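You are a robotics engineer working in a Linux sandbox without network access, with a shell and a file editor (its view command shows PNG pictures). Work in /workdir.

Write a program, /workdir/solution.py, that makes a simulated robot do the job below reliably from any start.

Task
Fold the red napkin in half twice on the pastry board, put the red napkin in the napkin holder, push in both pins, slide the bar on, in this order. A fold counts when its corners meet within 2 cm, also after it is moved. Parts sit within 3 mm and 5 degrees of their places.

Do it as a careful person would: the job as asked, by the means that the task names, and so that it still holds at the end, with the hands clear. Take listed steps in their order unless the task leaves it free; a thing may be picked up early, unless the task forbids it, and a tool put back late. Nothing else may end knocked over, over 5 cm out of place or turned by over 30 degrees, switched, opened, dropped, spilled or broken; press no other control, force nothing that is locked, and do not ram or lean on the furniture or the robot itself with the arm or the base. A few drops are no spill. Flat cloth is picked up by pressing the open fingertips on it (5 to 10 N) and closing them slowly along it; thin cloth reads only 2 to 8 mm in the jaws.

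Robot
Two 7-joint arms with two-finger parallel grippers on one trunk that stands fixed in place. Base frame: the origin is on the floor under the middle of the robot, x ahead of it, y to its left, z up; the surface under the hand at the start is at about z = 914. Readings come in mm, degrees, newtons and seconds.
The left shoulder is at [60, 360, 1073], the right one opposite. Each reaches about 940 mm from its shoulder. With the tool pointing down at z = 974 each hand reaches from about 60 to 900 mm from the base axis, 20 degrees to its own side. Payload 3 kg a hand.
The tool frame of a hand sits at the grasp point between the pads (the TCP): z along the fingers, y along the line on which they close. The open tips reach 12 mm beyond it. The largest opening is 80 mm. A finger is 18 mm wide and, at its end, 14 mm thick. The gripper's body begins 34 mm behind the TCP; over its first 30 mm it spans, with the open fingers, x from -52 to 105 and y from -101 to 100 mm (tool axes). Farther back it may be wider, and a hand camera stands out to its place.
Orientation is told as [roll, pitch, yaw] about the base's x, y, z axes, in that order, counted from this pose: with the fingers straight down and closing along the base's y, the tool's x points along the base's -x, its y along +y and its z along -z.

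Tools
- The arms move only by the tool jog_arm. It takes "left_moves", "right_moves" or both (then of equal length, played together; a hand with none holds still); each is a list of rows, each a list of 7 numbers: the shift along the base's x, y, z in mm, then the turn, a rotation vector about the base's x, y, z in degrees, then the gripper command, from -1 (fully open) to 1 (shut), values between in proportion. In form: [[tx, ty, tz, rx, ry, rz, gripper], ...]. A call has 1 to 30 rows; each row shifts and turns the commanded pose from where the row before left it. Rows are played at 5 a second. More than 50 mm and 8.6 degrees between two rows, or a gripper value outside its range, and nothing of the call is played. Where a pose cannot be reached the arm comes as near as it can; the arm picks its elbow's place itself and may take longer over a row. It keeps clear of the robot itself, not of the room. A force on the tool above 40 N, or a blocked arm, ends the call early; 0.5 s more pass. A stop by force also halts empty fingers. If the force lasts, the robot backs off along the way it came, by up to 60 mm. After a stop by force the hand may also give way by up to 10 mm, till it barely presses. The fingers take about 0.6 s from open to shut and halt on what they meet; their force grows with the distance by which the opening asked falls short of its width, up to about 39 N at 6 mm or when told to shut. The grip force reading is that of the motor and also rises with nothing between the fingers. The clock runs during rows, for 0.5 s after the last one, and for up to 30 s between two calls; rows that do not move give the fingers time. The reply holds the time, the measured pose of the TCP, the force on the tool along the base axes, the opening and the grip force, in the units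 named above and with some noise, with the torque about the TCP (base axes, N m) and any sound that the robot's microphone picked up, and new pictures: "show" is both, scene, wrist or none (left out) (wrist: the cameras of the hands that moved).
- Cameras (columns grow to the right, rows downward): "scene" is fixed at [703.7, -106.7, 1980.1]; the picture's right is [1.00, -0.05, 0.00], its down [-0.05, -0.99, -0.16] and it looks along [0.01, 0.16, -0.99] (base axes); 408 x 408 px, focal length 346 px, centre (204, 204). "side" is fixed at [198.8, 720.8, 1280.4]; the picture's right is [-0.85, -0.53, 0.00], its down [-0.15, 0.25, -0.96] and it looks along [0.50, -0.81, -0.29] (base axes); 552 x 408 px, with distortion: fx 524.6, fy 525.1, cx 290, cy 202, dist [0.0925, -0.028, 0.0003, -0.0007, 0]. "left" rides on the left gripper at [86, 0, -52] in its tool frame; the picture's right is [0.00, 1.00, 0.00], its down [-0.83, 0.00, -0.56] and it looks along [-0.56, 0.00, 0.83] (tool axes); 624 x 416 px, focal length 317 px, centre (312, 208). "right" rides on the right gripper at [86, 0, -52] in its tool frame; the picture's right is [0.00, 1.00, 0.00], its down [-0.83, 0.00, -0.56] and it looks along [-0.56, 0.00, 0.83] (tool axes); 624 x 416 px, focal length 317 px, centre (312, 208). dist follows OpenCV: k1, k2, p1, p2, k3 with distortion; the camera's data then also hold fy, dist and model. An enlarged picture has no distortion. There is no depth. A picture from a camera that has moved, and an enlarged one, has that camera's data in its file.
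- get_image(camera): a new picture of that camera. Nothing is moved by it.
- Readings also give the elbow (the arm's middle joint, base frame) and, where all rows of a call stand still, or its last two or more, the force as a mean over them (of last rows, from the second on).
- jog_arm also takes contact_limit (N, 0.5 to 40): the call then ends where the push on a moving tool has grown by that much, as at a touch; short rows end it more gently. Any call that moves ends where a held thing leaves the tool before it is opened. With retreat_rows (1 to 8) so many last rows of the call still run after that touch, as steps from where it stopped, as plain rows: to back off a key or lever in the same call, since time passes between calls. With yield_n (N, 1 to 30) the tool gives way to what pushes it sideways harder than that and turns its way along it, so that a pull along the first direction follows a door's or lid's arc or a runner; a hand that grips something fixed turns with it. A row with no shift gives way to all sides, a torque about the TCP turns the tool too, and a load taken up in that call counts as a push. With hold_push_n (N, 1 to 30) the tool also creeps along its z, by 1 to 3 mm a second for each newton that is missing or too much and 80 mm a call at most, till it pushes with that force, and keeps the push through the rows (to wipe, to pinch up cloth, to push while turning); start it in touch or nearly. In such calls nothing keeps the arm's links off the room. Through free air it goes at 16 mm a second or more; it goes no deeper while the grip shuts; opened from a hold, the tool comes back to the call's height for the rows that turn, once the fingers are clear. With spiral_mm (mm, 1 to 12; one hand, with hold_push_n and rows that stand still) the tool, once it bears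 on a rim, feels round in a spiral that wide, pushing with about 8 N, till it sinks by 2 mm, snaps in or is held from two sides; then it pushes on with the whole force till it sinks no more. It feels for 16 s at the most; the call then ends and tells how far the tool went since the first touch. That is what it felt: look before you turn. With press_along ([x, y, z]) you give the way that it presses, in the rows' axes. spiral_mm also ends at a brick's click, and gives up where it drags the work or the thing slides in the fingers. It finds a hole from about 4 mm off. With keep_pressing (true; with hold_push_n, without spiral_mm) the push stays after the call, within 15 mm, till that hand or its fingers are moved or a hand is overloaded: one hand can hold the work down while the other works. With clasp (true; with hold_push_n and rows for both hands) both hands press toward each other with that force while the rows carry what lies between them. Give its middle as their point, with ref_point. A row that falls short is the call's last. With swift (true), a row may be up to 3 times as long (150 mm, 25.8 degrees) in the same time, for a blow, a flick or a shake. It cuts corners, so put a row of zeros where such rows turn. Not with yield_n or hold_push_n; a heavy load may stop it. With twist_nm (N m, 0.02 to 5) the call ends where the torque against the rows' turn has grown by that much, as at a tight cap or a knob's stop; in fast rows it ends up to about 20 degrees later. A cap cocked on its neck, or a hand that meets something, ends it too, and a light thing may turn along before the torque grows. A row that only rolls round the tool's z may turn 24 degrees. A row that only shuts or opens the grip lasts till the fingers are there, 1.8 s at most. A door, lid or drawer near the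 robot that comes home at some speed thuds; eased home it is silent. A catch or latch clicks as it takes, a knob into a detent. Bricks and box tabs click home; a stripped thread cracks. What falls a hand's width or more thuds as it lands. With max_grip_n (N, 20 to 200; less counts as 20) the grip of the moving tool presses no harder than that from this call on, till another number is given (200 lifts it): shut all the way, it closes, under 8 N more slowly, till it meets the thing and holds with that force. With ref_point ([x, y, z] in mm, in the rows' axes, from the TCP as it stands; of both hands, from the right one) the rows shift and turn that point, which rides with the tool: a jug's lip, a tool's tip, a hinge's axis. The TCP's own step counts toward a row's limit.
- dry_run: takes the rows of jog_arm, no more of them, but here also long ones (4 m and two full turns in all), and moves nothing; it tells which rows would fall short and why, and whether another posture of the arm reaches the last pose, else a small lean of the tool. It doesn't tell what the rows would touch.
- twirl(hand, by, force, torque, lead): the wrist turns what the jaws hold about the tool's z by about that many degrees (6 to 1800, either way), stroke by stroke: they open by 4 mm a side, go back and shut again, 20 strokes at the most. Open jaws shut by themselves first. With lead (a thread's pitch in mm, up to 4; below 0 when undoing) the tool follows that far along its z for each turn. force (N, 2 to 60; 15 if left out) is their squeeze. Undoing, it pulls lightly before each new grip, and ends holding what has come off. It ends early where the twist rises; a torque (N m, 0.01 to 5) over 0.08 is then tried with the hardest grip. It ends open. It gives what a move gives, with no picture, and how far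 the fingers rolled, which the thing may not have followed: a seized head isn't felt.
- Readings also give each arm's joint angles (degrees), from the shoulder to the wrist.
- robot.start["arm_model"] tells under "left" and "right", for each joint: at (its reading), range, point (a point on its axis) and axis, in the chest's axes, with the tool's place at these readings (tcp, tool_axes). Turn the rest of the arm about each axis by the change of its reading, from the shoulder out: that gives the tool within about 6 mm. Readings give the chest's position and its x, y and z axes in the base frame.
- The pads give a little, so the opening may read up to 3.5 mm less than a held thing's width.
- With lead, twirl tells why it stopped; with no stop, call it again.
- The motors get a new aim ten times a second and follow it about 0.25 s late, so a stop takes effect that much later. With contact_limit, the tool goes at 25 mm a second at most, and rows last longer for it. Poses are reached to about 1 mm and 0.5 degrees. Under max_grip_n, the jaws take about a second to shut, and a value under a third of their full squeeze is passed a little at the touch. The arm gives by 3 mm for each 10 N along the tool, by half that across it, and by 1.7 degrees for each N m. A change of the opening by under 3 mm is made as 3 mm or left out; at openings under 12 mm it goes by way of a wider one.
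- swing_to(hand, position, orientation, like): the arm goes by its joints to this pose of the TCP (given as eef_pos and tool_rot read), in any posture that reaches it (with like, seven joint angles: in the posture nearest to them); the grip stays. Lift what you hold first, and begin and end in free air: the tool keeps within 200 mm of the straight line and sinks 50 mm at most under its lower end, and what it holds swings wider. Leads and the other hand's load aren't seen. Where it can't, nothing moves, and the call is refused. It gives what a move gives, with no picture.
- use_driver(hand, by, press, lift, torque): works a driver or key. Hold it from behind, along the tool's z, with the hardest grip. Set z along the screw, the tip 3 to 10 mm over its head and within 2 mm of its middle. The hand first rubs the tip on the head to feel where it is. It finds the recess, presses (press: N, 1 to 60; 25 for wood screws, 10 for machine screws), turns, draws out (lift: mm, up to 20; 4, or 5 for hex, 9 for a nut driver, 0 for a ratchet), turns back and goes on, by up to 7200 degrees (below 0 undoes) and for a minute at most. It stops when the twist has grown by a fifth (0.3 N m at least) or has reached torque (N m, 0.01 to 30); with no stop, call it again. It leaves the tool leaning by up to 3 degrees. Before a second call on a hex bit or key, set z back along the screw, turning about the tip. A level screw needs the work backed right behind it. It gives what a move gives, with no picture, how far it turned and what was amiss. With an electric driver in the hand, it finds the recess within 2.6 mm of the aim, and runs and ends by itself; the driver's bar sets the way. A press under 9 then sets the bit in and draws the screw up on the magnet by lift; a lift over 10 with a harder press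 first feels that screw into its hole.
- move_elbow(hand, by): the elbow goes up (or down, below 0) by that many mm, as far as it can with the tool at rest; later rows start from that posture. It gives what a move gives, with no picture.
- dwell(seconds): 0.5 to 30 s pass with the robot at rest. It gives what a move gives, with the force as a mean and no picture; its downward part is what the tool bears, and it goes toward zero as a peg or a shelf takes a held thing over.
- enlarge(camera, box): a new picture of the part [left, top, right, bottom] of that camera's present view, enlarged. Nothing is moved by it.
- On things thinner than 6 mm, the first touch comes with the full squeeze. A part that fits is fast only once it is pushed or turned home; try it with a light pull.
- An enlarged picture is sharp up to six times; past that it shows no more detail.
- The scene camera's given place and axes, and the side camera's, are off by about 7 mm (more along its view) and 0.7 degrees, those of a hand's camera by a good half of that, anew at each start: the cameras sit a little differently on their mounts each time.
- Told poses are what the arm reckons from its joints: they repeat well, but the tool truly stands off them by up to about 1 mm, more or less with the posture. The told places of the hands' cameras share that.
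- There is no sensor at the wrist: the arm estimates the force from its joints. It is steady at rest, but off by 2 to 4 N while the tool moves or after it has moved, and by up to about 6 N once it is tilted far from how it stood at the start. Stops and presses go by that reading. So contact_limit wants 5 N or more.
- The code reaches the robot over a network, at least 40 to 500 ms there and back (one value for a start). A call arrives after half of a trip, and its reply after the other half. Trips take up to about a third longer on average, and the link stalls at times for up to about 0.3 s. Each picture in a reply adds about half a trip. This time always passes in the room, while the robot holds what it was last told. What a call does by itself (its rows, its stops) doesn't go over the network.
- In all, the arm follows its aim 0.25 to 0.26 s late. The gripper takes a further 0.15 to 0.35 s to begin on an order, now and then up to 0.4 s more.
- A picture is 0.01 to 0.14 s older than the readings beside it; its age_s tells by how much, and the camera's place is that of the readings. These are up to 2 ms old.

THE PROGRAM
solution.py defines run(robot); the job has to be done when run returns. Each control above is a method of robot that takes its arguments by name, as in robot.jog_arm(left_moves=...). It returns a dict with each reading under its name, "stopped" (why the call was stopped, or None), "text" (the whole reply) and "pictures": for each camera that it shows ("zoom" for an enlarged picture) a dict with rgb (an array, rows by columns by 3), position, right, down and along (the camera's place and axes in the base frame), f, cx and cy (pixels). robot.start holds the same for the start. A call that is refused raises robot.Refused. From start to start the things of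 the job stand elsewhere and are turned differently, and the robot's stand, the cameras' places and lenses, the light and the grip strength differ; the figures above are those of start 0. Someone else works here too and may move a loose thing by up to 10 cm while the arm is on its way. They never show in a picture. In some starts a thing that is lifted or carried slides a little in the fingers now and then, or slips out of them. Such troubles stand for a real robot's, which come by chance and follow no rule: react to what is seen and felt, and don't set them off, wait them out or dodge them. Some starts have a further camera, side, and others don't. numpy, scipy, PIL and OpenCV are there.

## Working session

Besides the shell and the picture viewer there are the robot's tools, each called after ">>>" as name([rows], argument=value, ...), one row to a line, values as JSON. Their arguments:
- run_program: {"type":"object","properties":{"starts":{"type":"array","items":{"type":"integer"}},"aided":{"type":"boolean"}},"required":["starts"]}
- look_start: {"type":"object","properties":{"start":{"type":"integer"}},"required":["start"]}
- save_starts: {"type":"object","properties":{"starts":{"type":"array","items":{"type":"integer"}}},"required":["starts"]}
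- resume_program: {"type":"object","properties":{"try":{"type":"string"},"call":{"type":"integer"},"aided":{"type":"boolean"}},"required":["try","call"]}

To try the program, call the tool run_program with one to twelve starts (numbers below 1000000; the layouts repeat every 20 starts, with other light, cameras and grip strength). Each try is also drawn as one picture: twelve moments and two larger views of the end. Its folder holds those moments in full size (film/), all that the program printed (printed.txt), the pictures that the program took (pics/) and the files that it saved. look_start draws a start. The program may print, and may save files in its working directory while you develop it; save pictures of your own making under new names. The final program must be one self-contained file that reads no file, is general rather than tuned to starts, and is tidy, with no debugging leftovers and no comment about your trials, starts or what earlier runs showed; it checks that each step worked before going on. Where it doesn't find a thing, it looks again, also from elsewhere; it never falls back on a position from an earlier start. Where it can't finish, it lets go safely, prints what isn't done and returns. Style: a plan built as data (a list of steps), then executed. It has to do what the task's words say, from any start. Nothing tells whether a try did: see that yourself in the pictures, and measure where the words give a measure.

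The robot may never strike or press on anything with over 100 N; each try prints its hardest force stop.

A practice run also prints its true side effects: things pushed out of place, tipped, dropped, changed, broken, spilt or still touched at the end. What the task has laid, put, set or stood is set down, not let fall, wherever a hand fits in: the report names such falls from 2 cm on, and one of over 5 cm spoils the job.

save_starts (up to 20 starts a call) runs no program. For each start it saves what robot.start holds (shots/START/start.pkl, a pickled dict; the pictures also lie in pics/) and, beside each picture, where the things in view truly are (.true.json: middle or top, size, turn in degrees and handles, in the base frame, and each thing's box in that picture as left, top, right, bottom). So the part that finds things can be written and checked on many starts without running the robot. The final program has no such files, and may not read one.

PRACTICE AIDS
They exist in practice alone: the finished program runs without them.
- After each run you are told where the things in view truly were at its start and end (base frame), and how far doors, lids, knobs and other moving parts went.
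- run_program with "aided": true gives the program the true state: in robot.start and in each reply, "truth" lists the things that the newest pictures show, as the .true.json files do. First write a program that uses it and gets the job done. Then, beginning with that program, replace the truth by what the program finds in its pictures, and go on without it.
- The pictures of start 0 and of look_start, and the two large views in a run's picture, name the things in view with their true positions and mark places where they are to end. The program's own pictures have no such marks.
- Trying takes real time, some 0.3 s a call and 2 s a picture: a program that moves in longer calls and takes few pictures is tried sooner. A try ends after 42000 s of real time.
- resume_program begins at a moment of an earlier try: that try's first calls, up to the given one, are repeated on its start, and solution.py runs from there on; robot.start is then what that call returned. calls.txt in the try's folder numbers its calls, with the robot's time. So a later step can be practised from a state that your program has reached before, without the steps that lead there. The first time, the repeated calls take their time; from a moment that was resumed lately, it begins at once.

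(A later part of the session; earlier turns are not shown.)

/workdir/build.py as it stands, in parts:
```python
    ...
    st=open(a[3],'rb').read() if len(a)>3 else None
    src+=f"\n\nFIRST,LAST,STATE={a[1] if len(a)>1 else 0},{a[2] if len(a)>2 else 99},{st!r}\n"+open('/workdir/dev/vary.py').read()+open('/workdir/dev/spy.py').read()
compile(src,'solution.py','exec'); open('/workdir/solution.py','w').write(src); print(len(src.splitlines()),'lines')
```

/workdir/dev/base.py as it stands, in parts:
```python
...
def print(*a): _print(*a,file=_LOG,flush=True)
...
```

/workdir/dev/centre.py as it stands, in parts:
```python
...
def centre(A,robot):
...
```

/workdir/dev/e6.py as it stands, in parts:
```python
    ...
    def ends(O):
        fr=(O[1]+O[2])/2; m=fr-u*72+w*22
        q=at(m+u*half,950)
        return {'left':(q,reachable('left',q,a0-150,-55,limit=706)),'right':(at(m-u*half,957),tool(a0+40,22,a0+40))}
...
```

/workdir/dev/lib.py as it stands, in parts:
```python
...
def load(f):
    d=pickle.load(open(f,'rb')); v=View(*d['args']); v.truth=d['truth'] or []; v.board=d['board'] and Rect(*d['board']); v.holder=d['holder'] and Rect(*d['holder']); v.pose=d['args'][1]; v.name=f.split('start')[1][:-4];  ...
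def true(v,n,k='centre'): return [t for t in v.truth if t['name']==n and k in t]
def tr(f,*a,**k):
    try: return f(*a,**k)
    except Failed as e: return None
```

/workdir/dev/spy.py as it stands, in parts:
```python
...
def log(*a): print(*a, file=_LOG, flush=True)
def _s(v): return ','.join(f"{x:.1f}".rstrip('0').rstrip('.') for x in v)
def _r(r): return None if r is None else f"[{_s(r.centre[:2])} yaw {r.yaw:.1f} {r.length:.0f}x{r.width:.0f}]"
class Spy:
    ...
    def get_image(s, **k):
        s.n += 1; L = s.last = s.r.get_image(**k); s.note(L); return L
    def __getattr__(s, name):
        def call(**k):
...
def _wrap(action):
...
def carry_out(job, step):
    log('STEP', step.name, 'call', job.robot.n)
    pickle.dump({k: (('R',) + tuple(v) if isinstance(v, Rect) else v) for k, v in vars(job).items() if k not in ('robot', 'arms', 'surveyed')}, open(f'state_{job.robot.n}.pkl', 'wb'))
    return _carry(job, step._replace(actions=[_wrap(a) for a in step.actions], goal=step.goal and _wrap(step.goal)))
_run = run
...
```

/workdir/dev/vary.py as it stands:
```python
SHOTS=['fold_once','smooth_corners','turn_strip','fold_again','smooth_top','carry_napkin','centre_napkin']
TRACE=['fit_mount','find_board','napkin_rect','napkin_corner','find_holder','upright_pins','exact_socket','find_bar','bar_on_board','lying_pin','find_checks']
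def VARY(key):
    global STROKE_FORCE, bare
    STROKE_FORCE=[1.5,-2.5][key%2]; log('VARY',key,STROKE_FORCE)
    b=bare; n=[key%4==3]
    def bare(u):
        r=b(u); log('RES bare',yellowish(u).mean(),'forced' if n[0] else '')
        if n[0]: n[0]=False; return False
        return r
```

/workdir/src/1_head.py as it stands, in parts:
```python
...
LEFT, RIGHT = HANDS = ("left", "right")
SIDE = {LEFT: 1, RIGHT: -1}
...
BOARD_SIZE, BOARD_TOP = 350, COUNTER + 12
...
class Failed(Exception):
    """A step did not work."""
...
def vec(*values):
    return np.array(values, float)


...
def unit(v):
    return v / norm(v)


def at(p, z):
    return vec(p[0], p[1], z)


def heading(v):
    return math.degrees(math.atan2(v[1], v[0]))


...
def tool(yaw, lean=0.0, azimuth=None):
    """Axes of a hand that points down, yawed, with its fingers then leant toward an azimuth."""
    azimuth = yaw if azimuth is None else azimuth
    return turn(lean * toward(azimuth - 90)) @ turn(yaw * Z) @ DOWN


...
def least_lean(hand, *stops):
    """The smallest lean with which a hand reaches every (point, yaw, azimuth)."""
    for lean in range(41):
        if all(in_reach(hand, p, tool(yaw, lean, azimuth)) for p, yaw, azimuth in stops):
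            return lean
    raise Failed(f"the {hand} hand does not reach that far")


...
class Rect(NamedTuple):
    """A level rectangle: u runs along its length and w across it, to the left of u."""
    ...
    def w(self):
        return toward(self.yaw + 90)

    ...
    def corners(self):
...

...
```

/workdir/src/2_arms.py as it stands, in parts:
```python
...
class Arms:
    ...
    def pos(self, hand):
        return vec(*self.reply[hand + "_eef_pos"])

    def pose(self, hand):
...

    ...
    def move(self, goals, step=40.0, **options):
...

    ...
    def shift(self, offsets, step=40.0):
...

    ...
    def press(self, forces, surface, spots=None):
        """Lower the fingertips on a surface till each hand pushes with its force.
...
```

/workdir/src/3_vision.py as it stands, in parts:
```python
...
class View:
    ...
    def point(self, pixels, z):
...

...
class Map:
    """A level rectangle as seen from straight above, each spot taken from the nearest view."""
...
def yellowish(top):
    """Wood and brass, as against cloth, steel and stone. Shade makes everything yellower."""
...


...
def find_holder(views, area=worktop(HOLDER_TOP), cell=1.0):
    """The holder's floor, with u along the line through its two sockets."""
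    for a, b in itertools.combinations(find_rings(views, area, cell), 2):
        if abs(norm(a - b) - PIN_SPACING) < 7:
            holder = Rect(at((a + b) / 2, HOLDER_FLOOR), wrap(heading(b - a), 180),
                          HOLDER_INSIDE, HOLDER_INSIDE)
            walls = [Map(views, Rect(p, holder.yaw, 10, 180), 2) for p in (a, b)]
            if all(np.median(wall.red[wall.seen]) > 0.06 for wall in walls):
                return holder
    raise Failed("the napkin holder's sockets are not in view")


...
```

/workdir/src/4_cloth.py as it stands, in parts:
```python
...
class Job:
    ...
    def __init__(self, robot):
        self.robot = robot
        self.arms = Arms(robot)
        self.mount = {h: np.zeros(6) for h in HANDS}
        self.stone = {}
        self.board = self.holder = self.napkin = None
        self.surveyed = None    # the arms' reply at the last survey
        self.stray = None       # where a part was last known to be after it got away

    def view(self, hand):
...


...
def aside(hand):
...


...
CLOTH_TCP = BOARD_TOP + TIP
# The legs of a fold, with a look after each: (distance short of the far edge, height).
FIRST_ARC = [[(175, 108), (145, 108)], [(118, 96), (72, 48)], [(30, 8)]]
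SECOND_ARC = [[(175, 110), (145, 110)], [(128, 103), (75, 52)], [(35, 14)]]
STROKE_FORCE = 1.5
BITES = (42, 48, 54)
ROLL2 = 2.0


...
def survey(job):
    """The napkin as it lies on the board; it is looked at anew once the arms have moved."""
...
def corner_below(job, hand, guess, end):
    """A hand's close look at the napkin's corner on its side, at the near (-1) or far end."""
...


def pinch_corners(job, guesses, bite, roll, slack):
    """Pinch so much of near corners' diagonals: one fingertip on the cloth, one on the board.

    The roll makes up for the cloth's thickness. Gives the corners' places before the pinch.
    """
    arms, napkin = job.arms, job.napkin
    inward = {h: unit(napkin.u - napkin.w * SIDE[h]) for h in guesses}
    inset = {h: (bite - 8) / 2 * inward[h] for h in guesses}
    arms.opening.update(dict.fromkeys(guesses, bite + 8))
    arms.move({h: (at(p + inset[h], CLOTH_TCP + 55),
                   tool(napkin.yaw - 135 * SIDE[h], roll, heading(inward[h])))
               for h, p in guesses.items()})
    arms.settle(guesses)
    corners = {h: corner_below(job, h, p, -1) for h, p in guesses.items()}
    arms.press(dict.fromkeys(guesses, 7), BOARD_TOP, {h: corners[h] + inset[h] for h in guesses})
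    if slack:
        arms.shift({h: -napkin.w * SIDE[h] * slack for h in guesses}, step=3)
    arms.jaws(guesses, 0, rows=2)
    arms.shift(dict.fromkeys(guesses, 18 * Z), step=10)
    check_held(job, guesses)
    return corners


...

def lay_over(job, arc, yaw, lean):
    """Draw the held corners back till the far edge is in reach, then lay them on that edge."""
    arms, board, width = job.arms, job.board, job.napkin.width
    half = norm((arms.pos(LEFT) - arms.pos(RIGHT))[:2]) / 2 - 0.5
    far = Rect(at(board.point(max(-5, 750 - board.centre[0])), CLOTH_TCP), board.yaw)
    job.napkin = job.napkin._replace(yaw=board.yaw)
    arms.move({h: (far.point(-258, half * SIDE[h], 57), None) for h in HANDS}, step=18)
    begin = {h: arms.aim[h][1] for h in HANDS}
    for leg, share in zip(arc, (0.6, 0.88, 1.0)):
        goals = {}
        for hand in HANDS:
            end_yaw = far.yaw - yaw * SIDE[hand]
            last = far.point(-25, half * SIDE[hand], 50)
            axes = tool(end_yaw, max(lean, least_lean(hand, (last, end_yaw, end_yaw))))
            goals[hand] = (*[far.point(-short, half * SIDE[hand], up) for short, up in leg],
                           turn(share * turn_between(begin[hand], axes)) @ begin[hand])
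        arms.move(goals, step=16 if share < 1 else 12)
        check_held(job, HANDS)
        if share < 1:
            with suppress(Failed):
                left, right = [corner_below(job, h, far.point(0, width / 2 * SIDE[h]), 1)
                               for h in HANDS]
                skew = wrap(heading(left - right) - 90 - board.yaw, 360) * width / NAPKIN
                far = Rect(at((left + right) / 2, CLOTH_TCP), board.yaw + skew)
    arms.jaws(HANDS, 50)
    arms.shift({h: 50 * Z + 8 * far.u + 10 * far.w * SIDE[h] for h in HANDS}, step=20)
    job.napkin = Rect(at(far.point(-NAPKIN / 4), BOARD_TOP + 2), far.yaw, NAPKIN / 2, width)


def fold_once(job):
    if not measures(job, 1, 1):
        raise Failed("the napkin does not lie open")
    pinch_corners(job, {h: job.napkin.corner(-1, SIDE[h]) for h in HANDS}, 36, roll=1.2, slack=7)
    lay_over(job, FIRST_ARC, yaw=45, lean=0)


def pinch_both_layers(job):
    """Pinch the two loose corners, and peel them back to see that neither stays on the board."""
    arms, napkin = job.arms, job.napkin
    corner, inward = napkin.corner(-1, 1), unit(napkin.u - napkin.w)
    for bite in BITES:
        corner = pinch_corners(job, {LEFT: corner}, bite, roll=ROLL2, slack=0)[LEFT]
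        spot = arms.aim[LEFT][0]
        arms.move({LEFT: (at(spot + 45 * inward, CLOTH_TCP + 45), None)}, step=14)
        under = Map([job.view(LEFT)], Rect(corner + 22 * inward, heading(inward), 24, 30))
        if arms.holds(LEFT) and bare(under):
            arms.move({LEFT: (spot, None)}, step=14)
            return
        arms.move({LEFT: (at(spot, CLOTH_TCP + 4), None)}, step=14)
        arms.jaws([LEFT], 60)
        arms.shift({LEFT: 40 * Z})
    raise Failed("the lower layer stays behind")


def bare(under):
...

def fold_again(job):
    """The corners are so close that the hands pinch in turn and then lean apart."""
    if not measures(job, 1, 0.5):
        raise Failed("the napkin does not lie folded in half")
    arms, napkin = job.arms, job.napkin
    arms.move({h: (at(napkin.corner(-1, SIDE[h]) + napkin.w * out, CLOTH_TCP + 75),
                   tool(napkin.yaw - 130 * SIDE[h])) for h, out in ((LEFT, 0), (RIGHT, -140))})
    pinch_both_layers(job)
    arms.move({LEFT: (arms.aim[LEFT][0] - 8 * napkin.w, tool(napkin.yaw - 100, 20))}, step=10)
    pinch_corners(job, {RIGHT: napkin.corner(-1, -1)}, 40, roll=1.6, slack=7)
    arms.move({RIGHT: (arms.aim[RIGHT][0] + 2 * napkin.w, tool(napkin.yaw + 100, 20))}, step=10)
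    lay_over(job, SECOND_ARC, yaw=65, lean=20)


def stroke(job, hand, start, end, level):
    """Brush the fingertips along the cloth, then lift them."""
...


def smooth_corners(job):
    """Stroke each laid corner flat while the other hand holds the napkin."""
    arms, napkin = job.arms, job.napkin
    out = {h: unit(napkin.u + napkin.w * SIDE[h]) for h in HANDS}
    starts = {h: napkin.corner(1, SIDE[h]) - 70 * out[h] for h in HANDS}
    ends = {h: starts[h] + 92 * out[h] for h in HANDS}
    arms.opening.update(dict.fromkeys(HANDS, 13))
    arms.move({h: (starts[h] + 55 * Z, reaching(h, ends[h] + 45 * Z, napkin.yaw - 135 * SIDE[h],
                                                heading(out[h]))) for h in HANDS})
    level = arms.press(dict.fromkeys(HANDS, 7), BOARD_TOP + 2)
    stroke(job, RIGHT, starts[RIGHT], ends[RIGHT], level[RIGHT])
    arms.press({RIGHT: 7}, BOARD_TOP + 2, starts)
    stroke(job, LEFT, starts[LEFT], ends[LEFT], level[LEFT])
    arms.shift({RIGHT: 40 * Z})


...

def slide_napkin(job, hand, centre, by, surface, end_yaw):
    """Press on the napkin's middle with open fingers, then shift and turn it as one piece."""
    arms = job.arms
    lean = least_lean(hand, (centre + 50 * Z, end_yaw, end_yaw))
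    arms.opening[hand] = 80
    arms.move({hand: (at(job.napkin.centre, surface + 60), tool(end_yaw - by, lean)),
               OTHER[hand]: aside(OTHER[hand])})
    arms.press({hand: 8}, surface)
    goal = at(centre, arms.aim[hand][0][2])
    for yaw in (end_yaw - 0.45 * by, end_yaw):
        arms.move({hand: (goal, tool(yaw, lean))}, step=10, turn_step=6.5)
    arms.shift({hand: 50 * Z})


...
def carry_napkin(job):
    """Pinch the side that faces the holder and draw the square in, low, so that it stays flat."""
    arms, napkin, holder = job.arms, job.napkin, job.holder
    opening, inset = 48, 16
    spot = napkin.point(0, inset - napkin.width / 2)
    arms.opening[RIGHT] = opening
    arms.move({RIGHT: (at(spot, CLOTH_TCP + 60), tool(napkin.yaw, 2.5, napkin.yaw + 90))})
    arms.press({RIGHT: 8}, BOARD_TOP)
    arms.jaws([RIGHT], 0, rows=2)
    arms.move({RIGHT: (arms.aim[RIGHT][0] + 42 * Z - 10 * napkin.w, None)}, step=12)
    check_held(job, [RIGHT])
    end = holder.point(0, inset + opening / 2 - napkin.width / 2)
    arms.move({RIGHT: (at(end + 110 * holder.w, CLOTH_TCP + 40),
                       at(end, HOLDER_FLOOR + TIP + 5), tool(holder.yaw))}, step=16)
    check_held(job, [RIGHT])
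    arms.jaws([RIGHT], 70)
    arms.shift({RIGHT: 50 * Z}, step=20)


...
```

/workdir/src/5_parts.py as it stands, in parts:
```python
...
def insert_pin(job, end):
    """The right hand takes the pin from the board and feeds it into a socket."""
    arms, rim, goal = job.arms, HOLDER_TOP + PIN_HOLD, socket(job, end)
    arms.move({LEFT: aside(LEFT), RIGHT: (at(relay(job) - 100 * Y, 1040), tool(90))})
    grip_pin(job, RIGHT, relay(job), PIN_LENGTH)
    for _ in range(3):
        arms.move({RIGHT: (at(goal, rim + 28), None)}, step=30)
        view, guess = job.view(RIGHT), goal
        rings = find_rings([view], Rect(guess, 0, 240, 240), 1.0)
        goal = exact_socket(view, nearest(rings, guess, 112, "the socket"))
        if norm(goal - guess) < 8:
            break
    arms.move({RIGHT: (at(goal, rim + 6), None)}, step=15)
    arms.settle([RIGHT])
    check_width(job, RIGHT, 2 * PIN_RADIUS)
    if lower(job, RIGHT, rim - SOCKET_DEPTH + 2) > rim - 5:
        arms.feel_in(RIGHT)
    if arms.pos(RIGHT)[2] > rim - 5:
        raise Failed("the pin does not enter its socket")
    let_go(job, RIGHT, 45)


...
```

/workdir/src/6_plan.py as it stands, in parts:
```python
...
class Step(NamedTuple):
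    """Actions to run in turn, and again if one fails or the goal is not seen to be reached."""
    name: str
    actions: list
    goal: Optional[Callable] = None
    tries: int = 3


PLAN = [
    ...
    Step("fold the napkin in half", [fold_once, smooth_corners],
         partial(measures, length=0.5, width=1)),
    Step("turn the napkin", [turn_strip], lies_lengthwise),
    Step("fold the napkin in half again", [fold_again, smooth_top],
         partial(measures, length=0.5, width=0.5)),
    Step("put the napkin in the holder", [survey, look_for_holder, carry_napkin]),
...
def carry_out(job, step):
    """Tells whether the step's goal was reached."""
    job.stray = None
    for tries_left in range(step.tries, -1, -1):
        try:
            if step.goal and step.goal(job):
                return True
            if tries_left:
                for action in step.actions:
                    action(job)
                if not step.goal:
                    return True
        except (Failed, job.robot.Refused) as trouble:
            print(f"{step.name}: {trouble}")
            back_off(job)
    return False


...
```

View /workdir/v/g.png

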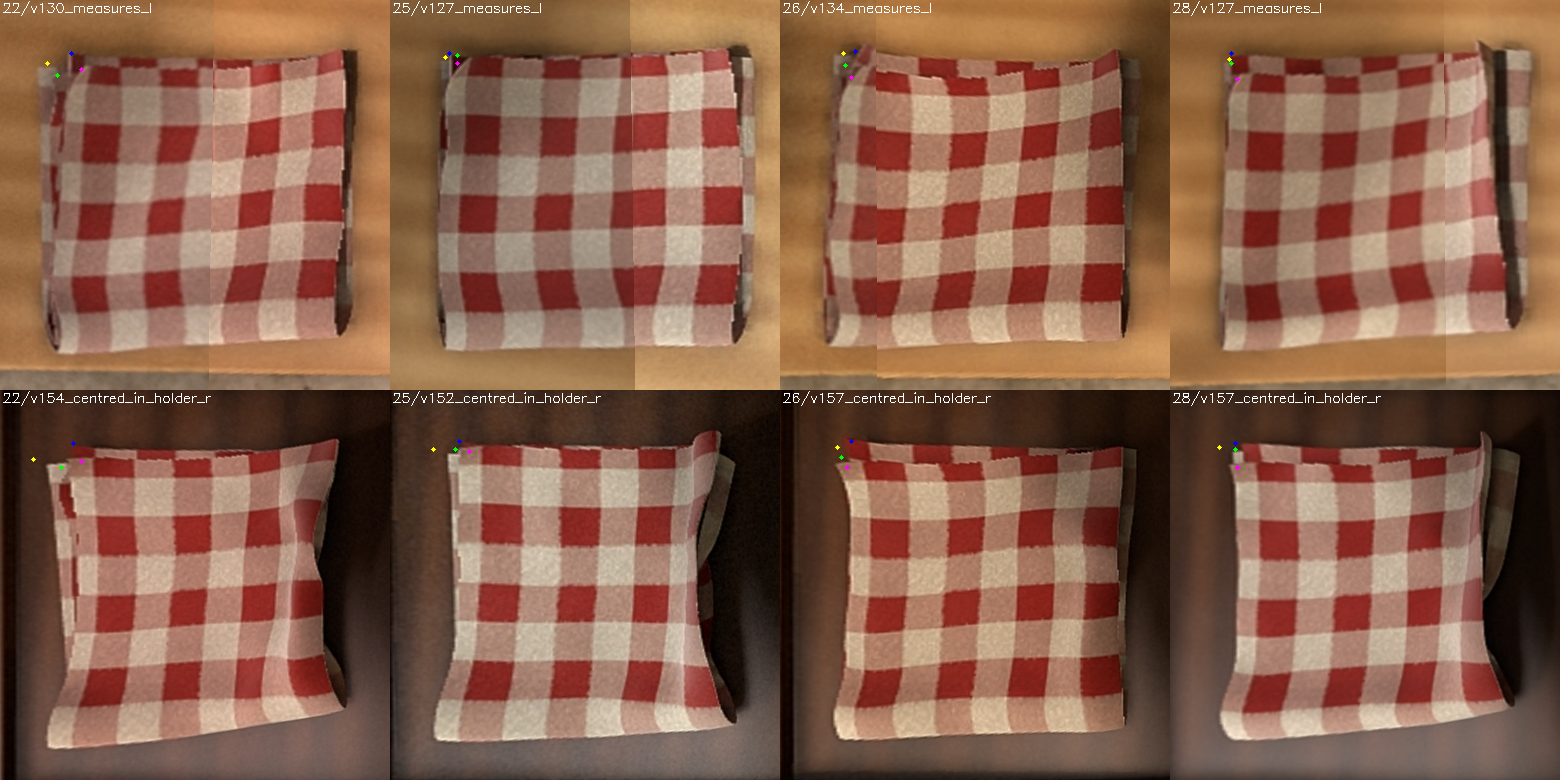

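```bash
cd /workdir && cp -r src src_v2 && python3 - <<'E'
def sub(p,a,b):
    s=open(p).read(); assert s.count(a)==1,(p,a,s.count(a)); open(p,'w').write(s.replace(a,b))
V,C,P,L='src/3_vision.py','src/4_cloth.py','src/5_parts.py','src/6_plan.py'
sub(V,"if all(np.median(wall.red[wall.seen]) > 0.06 for wall in walls):","redness = [np.median(wall.red[wall.seen]) for wall in walls]\n            if min(redness) > -0.05 and max(redness) > 0.12:    # glare may bleach one wall")
sub(C,'''# The legs of a fold, with a look after each: (distance short of the far edge, height).
FIRST_ARC = [[(175, 108), (145, 108)], [(118, 96), (72, 48)], [(30, 8)]]
SECOND_ARC = [[(175, 110), (145, 110)], [(128, 103), (75, 52)], [(35, 14)]]
STROKE_FORCE = 1.5
BITES = (42, 48, 54)
ROLL2 = 2.0
''','''STROKE_FORCE = -2.5
CARRY_BITE = 40
STROKES1 = 1


class Fold(NamedTuple):
    arc: list       # legs with a look after each, through (distance short of the far edge, height)
    yaw: float      # of the hands at the end
    lean: float
    allowance: dict     # how far each hand aims past its corner (on, leftward): cloth draws back


FIRST_FOLD = Fold([[(175, 108), (145, 108)], [(118, 96), (72, 48)], [(30, 8)]], 45, 0,
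                  {LEFT: (1, 0), RIGHT: (11, 0)})
SECOND_FOLD = Fold([[(175, 110), (145, 110)], [(128, 103), (75, 52)], [(35, 14)]], 65, 20,
                   {LEFT: (3, 7), RIGHT: (3, 7)})
''')
sub(C,'''def lay_over(job, arc, yaw, lean):''','''def lay_over(job, fold):''')
sub(C,'''zip(arc, (0.6''','''zip(fold.arc, (0.6''')
sub(C,'''far.yaw - yaw * SIDE''','''far.yaw - fold.yaw * SIDE''')
sub(C,'''max(lean, least_lean(hand, (last, end_yaw, end_yaw))))
            goals[hand] = (*[far.point(-short, half * SIDE[hand], up) for short, up in leg],
''','''max(fold.lean, least_lean(hand, (last, end_yaw, end_yaw))))
            on, over = share * vec(*fold.allowance[hand]) + (0, half * SIDE[hand])
            goals[hand] = (*[far.point(on - short, over, up) for short, up in leg],
''')
sub(C,"lay_over(job, FIRST_ARC, yaw=45, lean=0)","lay_over(job, FIRST_FOLD)")
sub(C,"lay_over(job, SECOND_ARC, yaw=65, lean=20)","lay_over(job, SECOND_FOLD)")
s=open(C).read(); a=s.index("def pinch_both_layers"); b=s.index("def fold_again")
s=s[:a]+'''def pinch_both_layers(job):
    """Pinch the two loose corners, and peel them back to see that neither stays on the board."""
    arms, napkin = job.arms, job.napkin
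    bite = 42 + 6 * job.attempt
    corner = pinch_corners(job, {LEFT: napkin.corner(-1, 1)}, bite, roll=2, slack=0)[LEFT]
    spot, inward = arms.aim[LEFT][0], unit(napkin.u - napkin.w)
    arms.move({LEFT: (at(spot + 45 * inward, CLOTH_TCP + 45), None)}, step=14)
    under = Map([job.view(LEFT)], Rect(corner + 22 * inward, heading(inward), 24, 30))
    arms.move({LEFT: (spot, None)}, step=14)
    if not bare(under):
        raise Failed("the lower layer stays behind")


def bare(under):
    return yellowish(under).mean() > 0.7


'''+s[b:]
open(C,'w').write(s)
sub(C,"        self.stray = None ","        self.attempt = 0        # how often the present step has been tried before\n        self.stray = None ")
sub(C,'''    if slack:
''','''    for hand, corner in corners.items():
        with suppress(Failed):
            corner_below(job, hand, corner, -1)
    if slack:
''')
sub(C,'''    stroke(job, RIGHT, starts[RIGHT], ends[RIGHT], level[RIGHT])
''','''    stroke(job, RIGHT, starts[RIGHT], ends[RIGHT], level[RIGHT])
    if STROKES1 > 1:
        arms.move({RIGHT: (at(starts[RIGHT], level[RIGHT] + 30), at(starts[RIGHT], level[RIGHT] + 5), None)})
        stroke(job, RIGHT, starts[RIGHT] + 20 * out[RIGHT], ends[RIGHT] + 12 * out[RIGHT], level[RIGHT] + 1)
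''')
sub(C,"    opening, inset = 48, 16\n","    opening, inset = CARRY_BITE + 8, (CARRY_BITE - 8) / 2\n")
sub(C,'''def slide_napkin(''','''def pat_corners(job):
    napkin = survey(job)
    spot = napkin.corner(1, 1) - 8 * (napkin.u + napkin.w)
    job.arms.opening[LEFT] = 0
    job.arms.move({LEFT: (at(spot, CLOTH_TCP + 45), tool(-90)), RIGHT: aside(RIGHT)})
    job.arms.press({LEFT: 10}, BOARD_TOP + 3)
    job.arms.shift({LEFT: 40 * Z})


def slide_napkin(''')
sub(P,'''    if arms.pos(RIGHT)[2] > rim - 5:
        raise Failed("the pin does not enter''','''    if arms.pos(RIGHT)[2] > rim - 1.2:
        raise Failed("the pin does not enter''')
sub(L,'''    tries: int = 3
''','''    tries: int = 3
    mend: list = []     # what is done before a further try
''')
sub(L,"partial(measures, length=0.5, width=1)),","partial(measures, length=0.5, width=1), mend=[square_up]),")
sub(L,"[fold_again, smooth_top],\n         partial(measures, length=0.5, width=0.5)),","[fold_again, smooth_top, pat_corners],\n         partial(measures, length=0.5, width=0.5), mend=[turn_strip]),")
sub(L,'''    for tries_left in range(step.tries, -1, -1):''','''    for job.attempt in range(step.tries + 1):''')
sub(L,'''            if tries_left:
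                for action in step.actions:''','''            if job.attempt < step.tries:
                for action in (step.mend if job.attempt else []) + step.actions:''')
S='dev/spy.py'
sub(S,"actions=[_wrap(a) for a in step.actions],","actions=[_wrap(a) for a in step.actions], mend=[_wrap(a) for a in step.mend],")
sub(S,"""            return L
        return call""","""            if s.tag in PROBE and hasattr(s, 'nap') and name == 'jog_arm' and (L['right_finger_gap'] < 20 or s.shut):
                s.get_image(camera='right'); O = np.array(s.nap['own_corners']); log('PROBE', L['right_finger_gap'], ' '.join(_s(c) for c in (O - O[2])))
            s.shut = L.get('right_finger_gap', 80) < 20
            return L
        return call""")
open('dev/vary.py','w').write('''SHOTS=['fold_once','smooth_corners','turn_strip','fold_again','smooth_top','pat_corners','carry_napkin','centre_napkin']
PROBE=['carry_napkin']
TRACE=['fit_mount','find_board','napkin_rect','napkin_corner','find_holder','upright_pins','exact_socket','find_bar','bar_on_board','lying_pin','find_checks']
def VARY(key):
    global CARRY_BITE, STROKES1, bare
    CARRY_BITE=[40,30][key%2]; STROKES1=1+key//2%2; log('VARY',key,CARRY_BITE,STROKES1)
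    b=bare; n=[key in (13,14)]
    def bare(u):
        r=b(u); log('RES bare',yellowish(u).mean(),'forced' if n[0] else '')
        if n[0]: n[0]=False; return False
        return r
''')
E
python3 - <<'E'
exec(open('/workdir/dev/lib.py').read())
R=[]
for f in sorted(glob.glob('/workdir/runs/01[45]*/v*_r.pkl')):
    if not any(k in f for k in ('holder','pin_stands','slide_bar')): continue
    v=load(f)
    if v.pose[0][1]>-200: continue
    h=tr(find_holder,[v]); t=true(v,'napkin holder','top')
    if h is None: print('none',v.name); continue
    R.append([*(h.centre[:2]-t[0]['top'][:2]),h.yaw-t[0]['yaw'],*[np.median(w.red[w.seen]) for w in [Map([v], Rect(at(h.point(e*116),940), 0, 10, 180), 2) for e in (-1,1)]]])
np.set_printoptions(precision=2); R=np.array(R); print(len(R),R.min(0),R.max(0))
E
cd /workdir; python3 build.py dev 0 7
```

```text
52 [-1.   -3.   -0.5   0.05  0.28] [1.   1.5  0.25 0.1  0.33]
1471 lines
```

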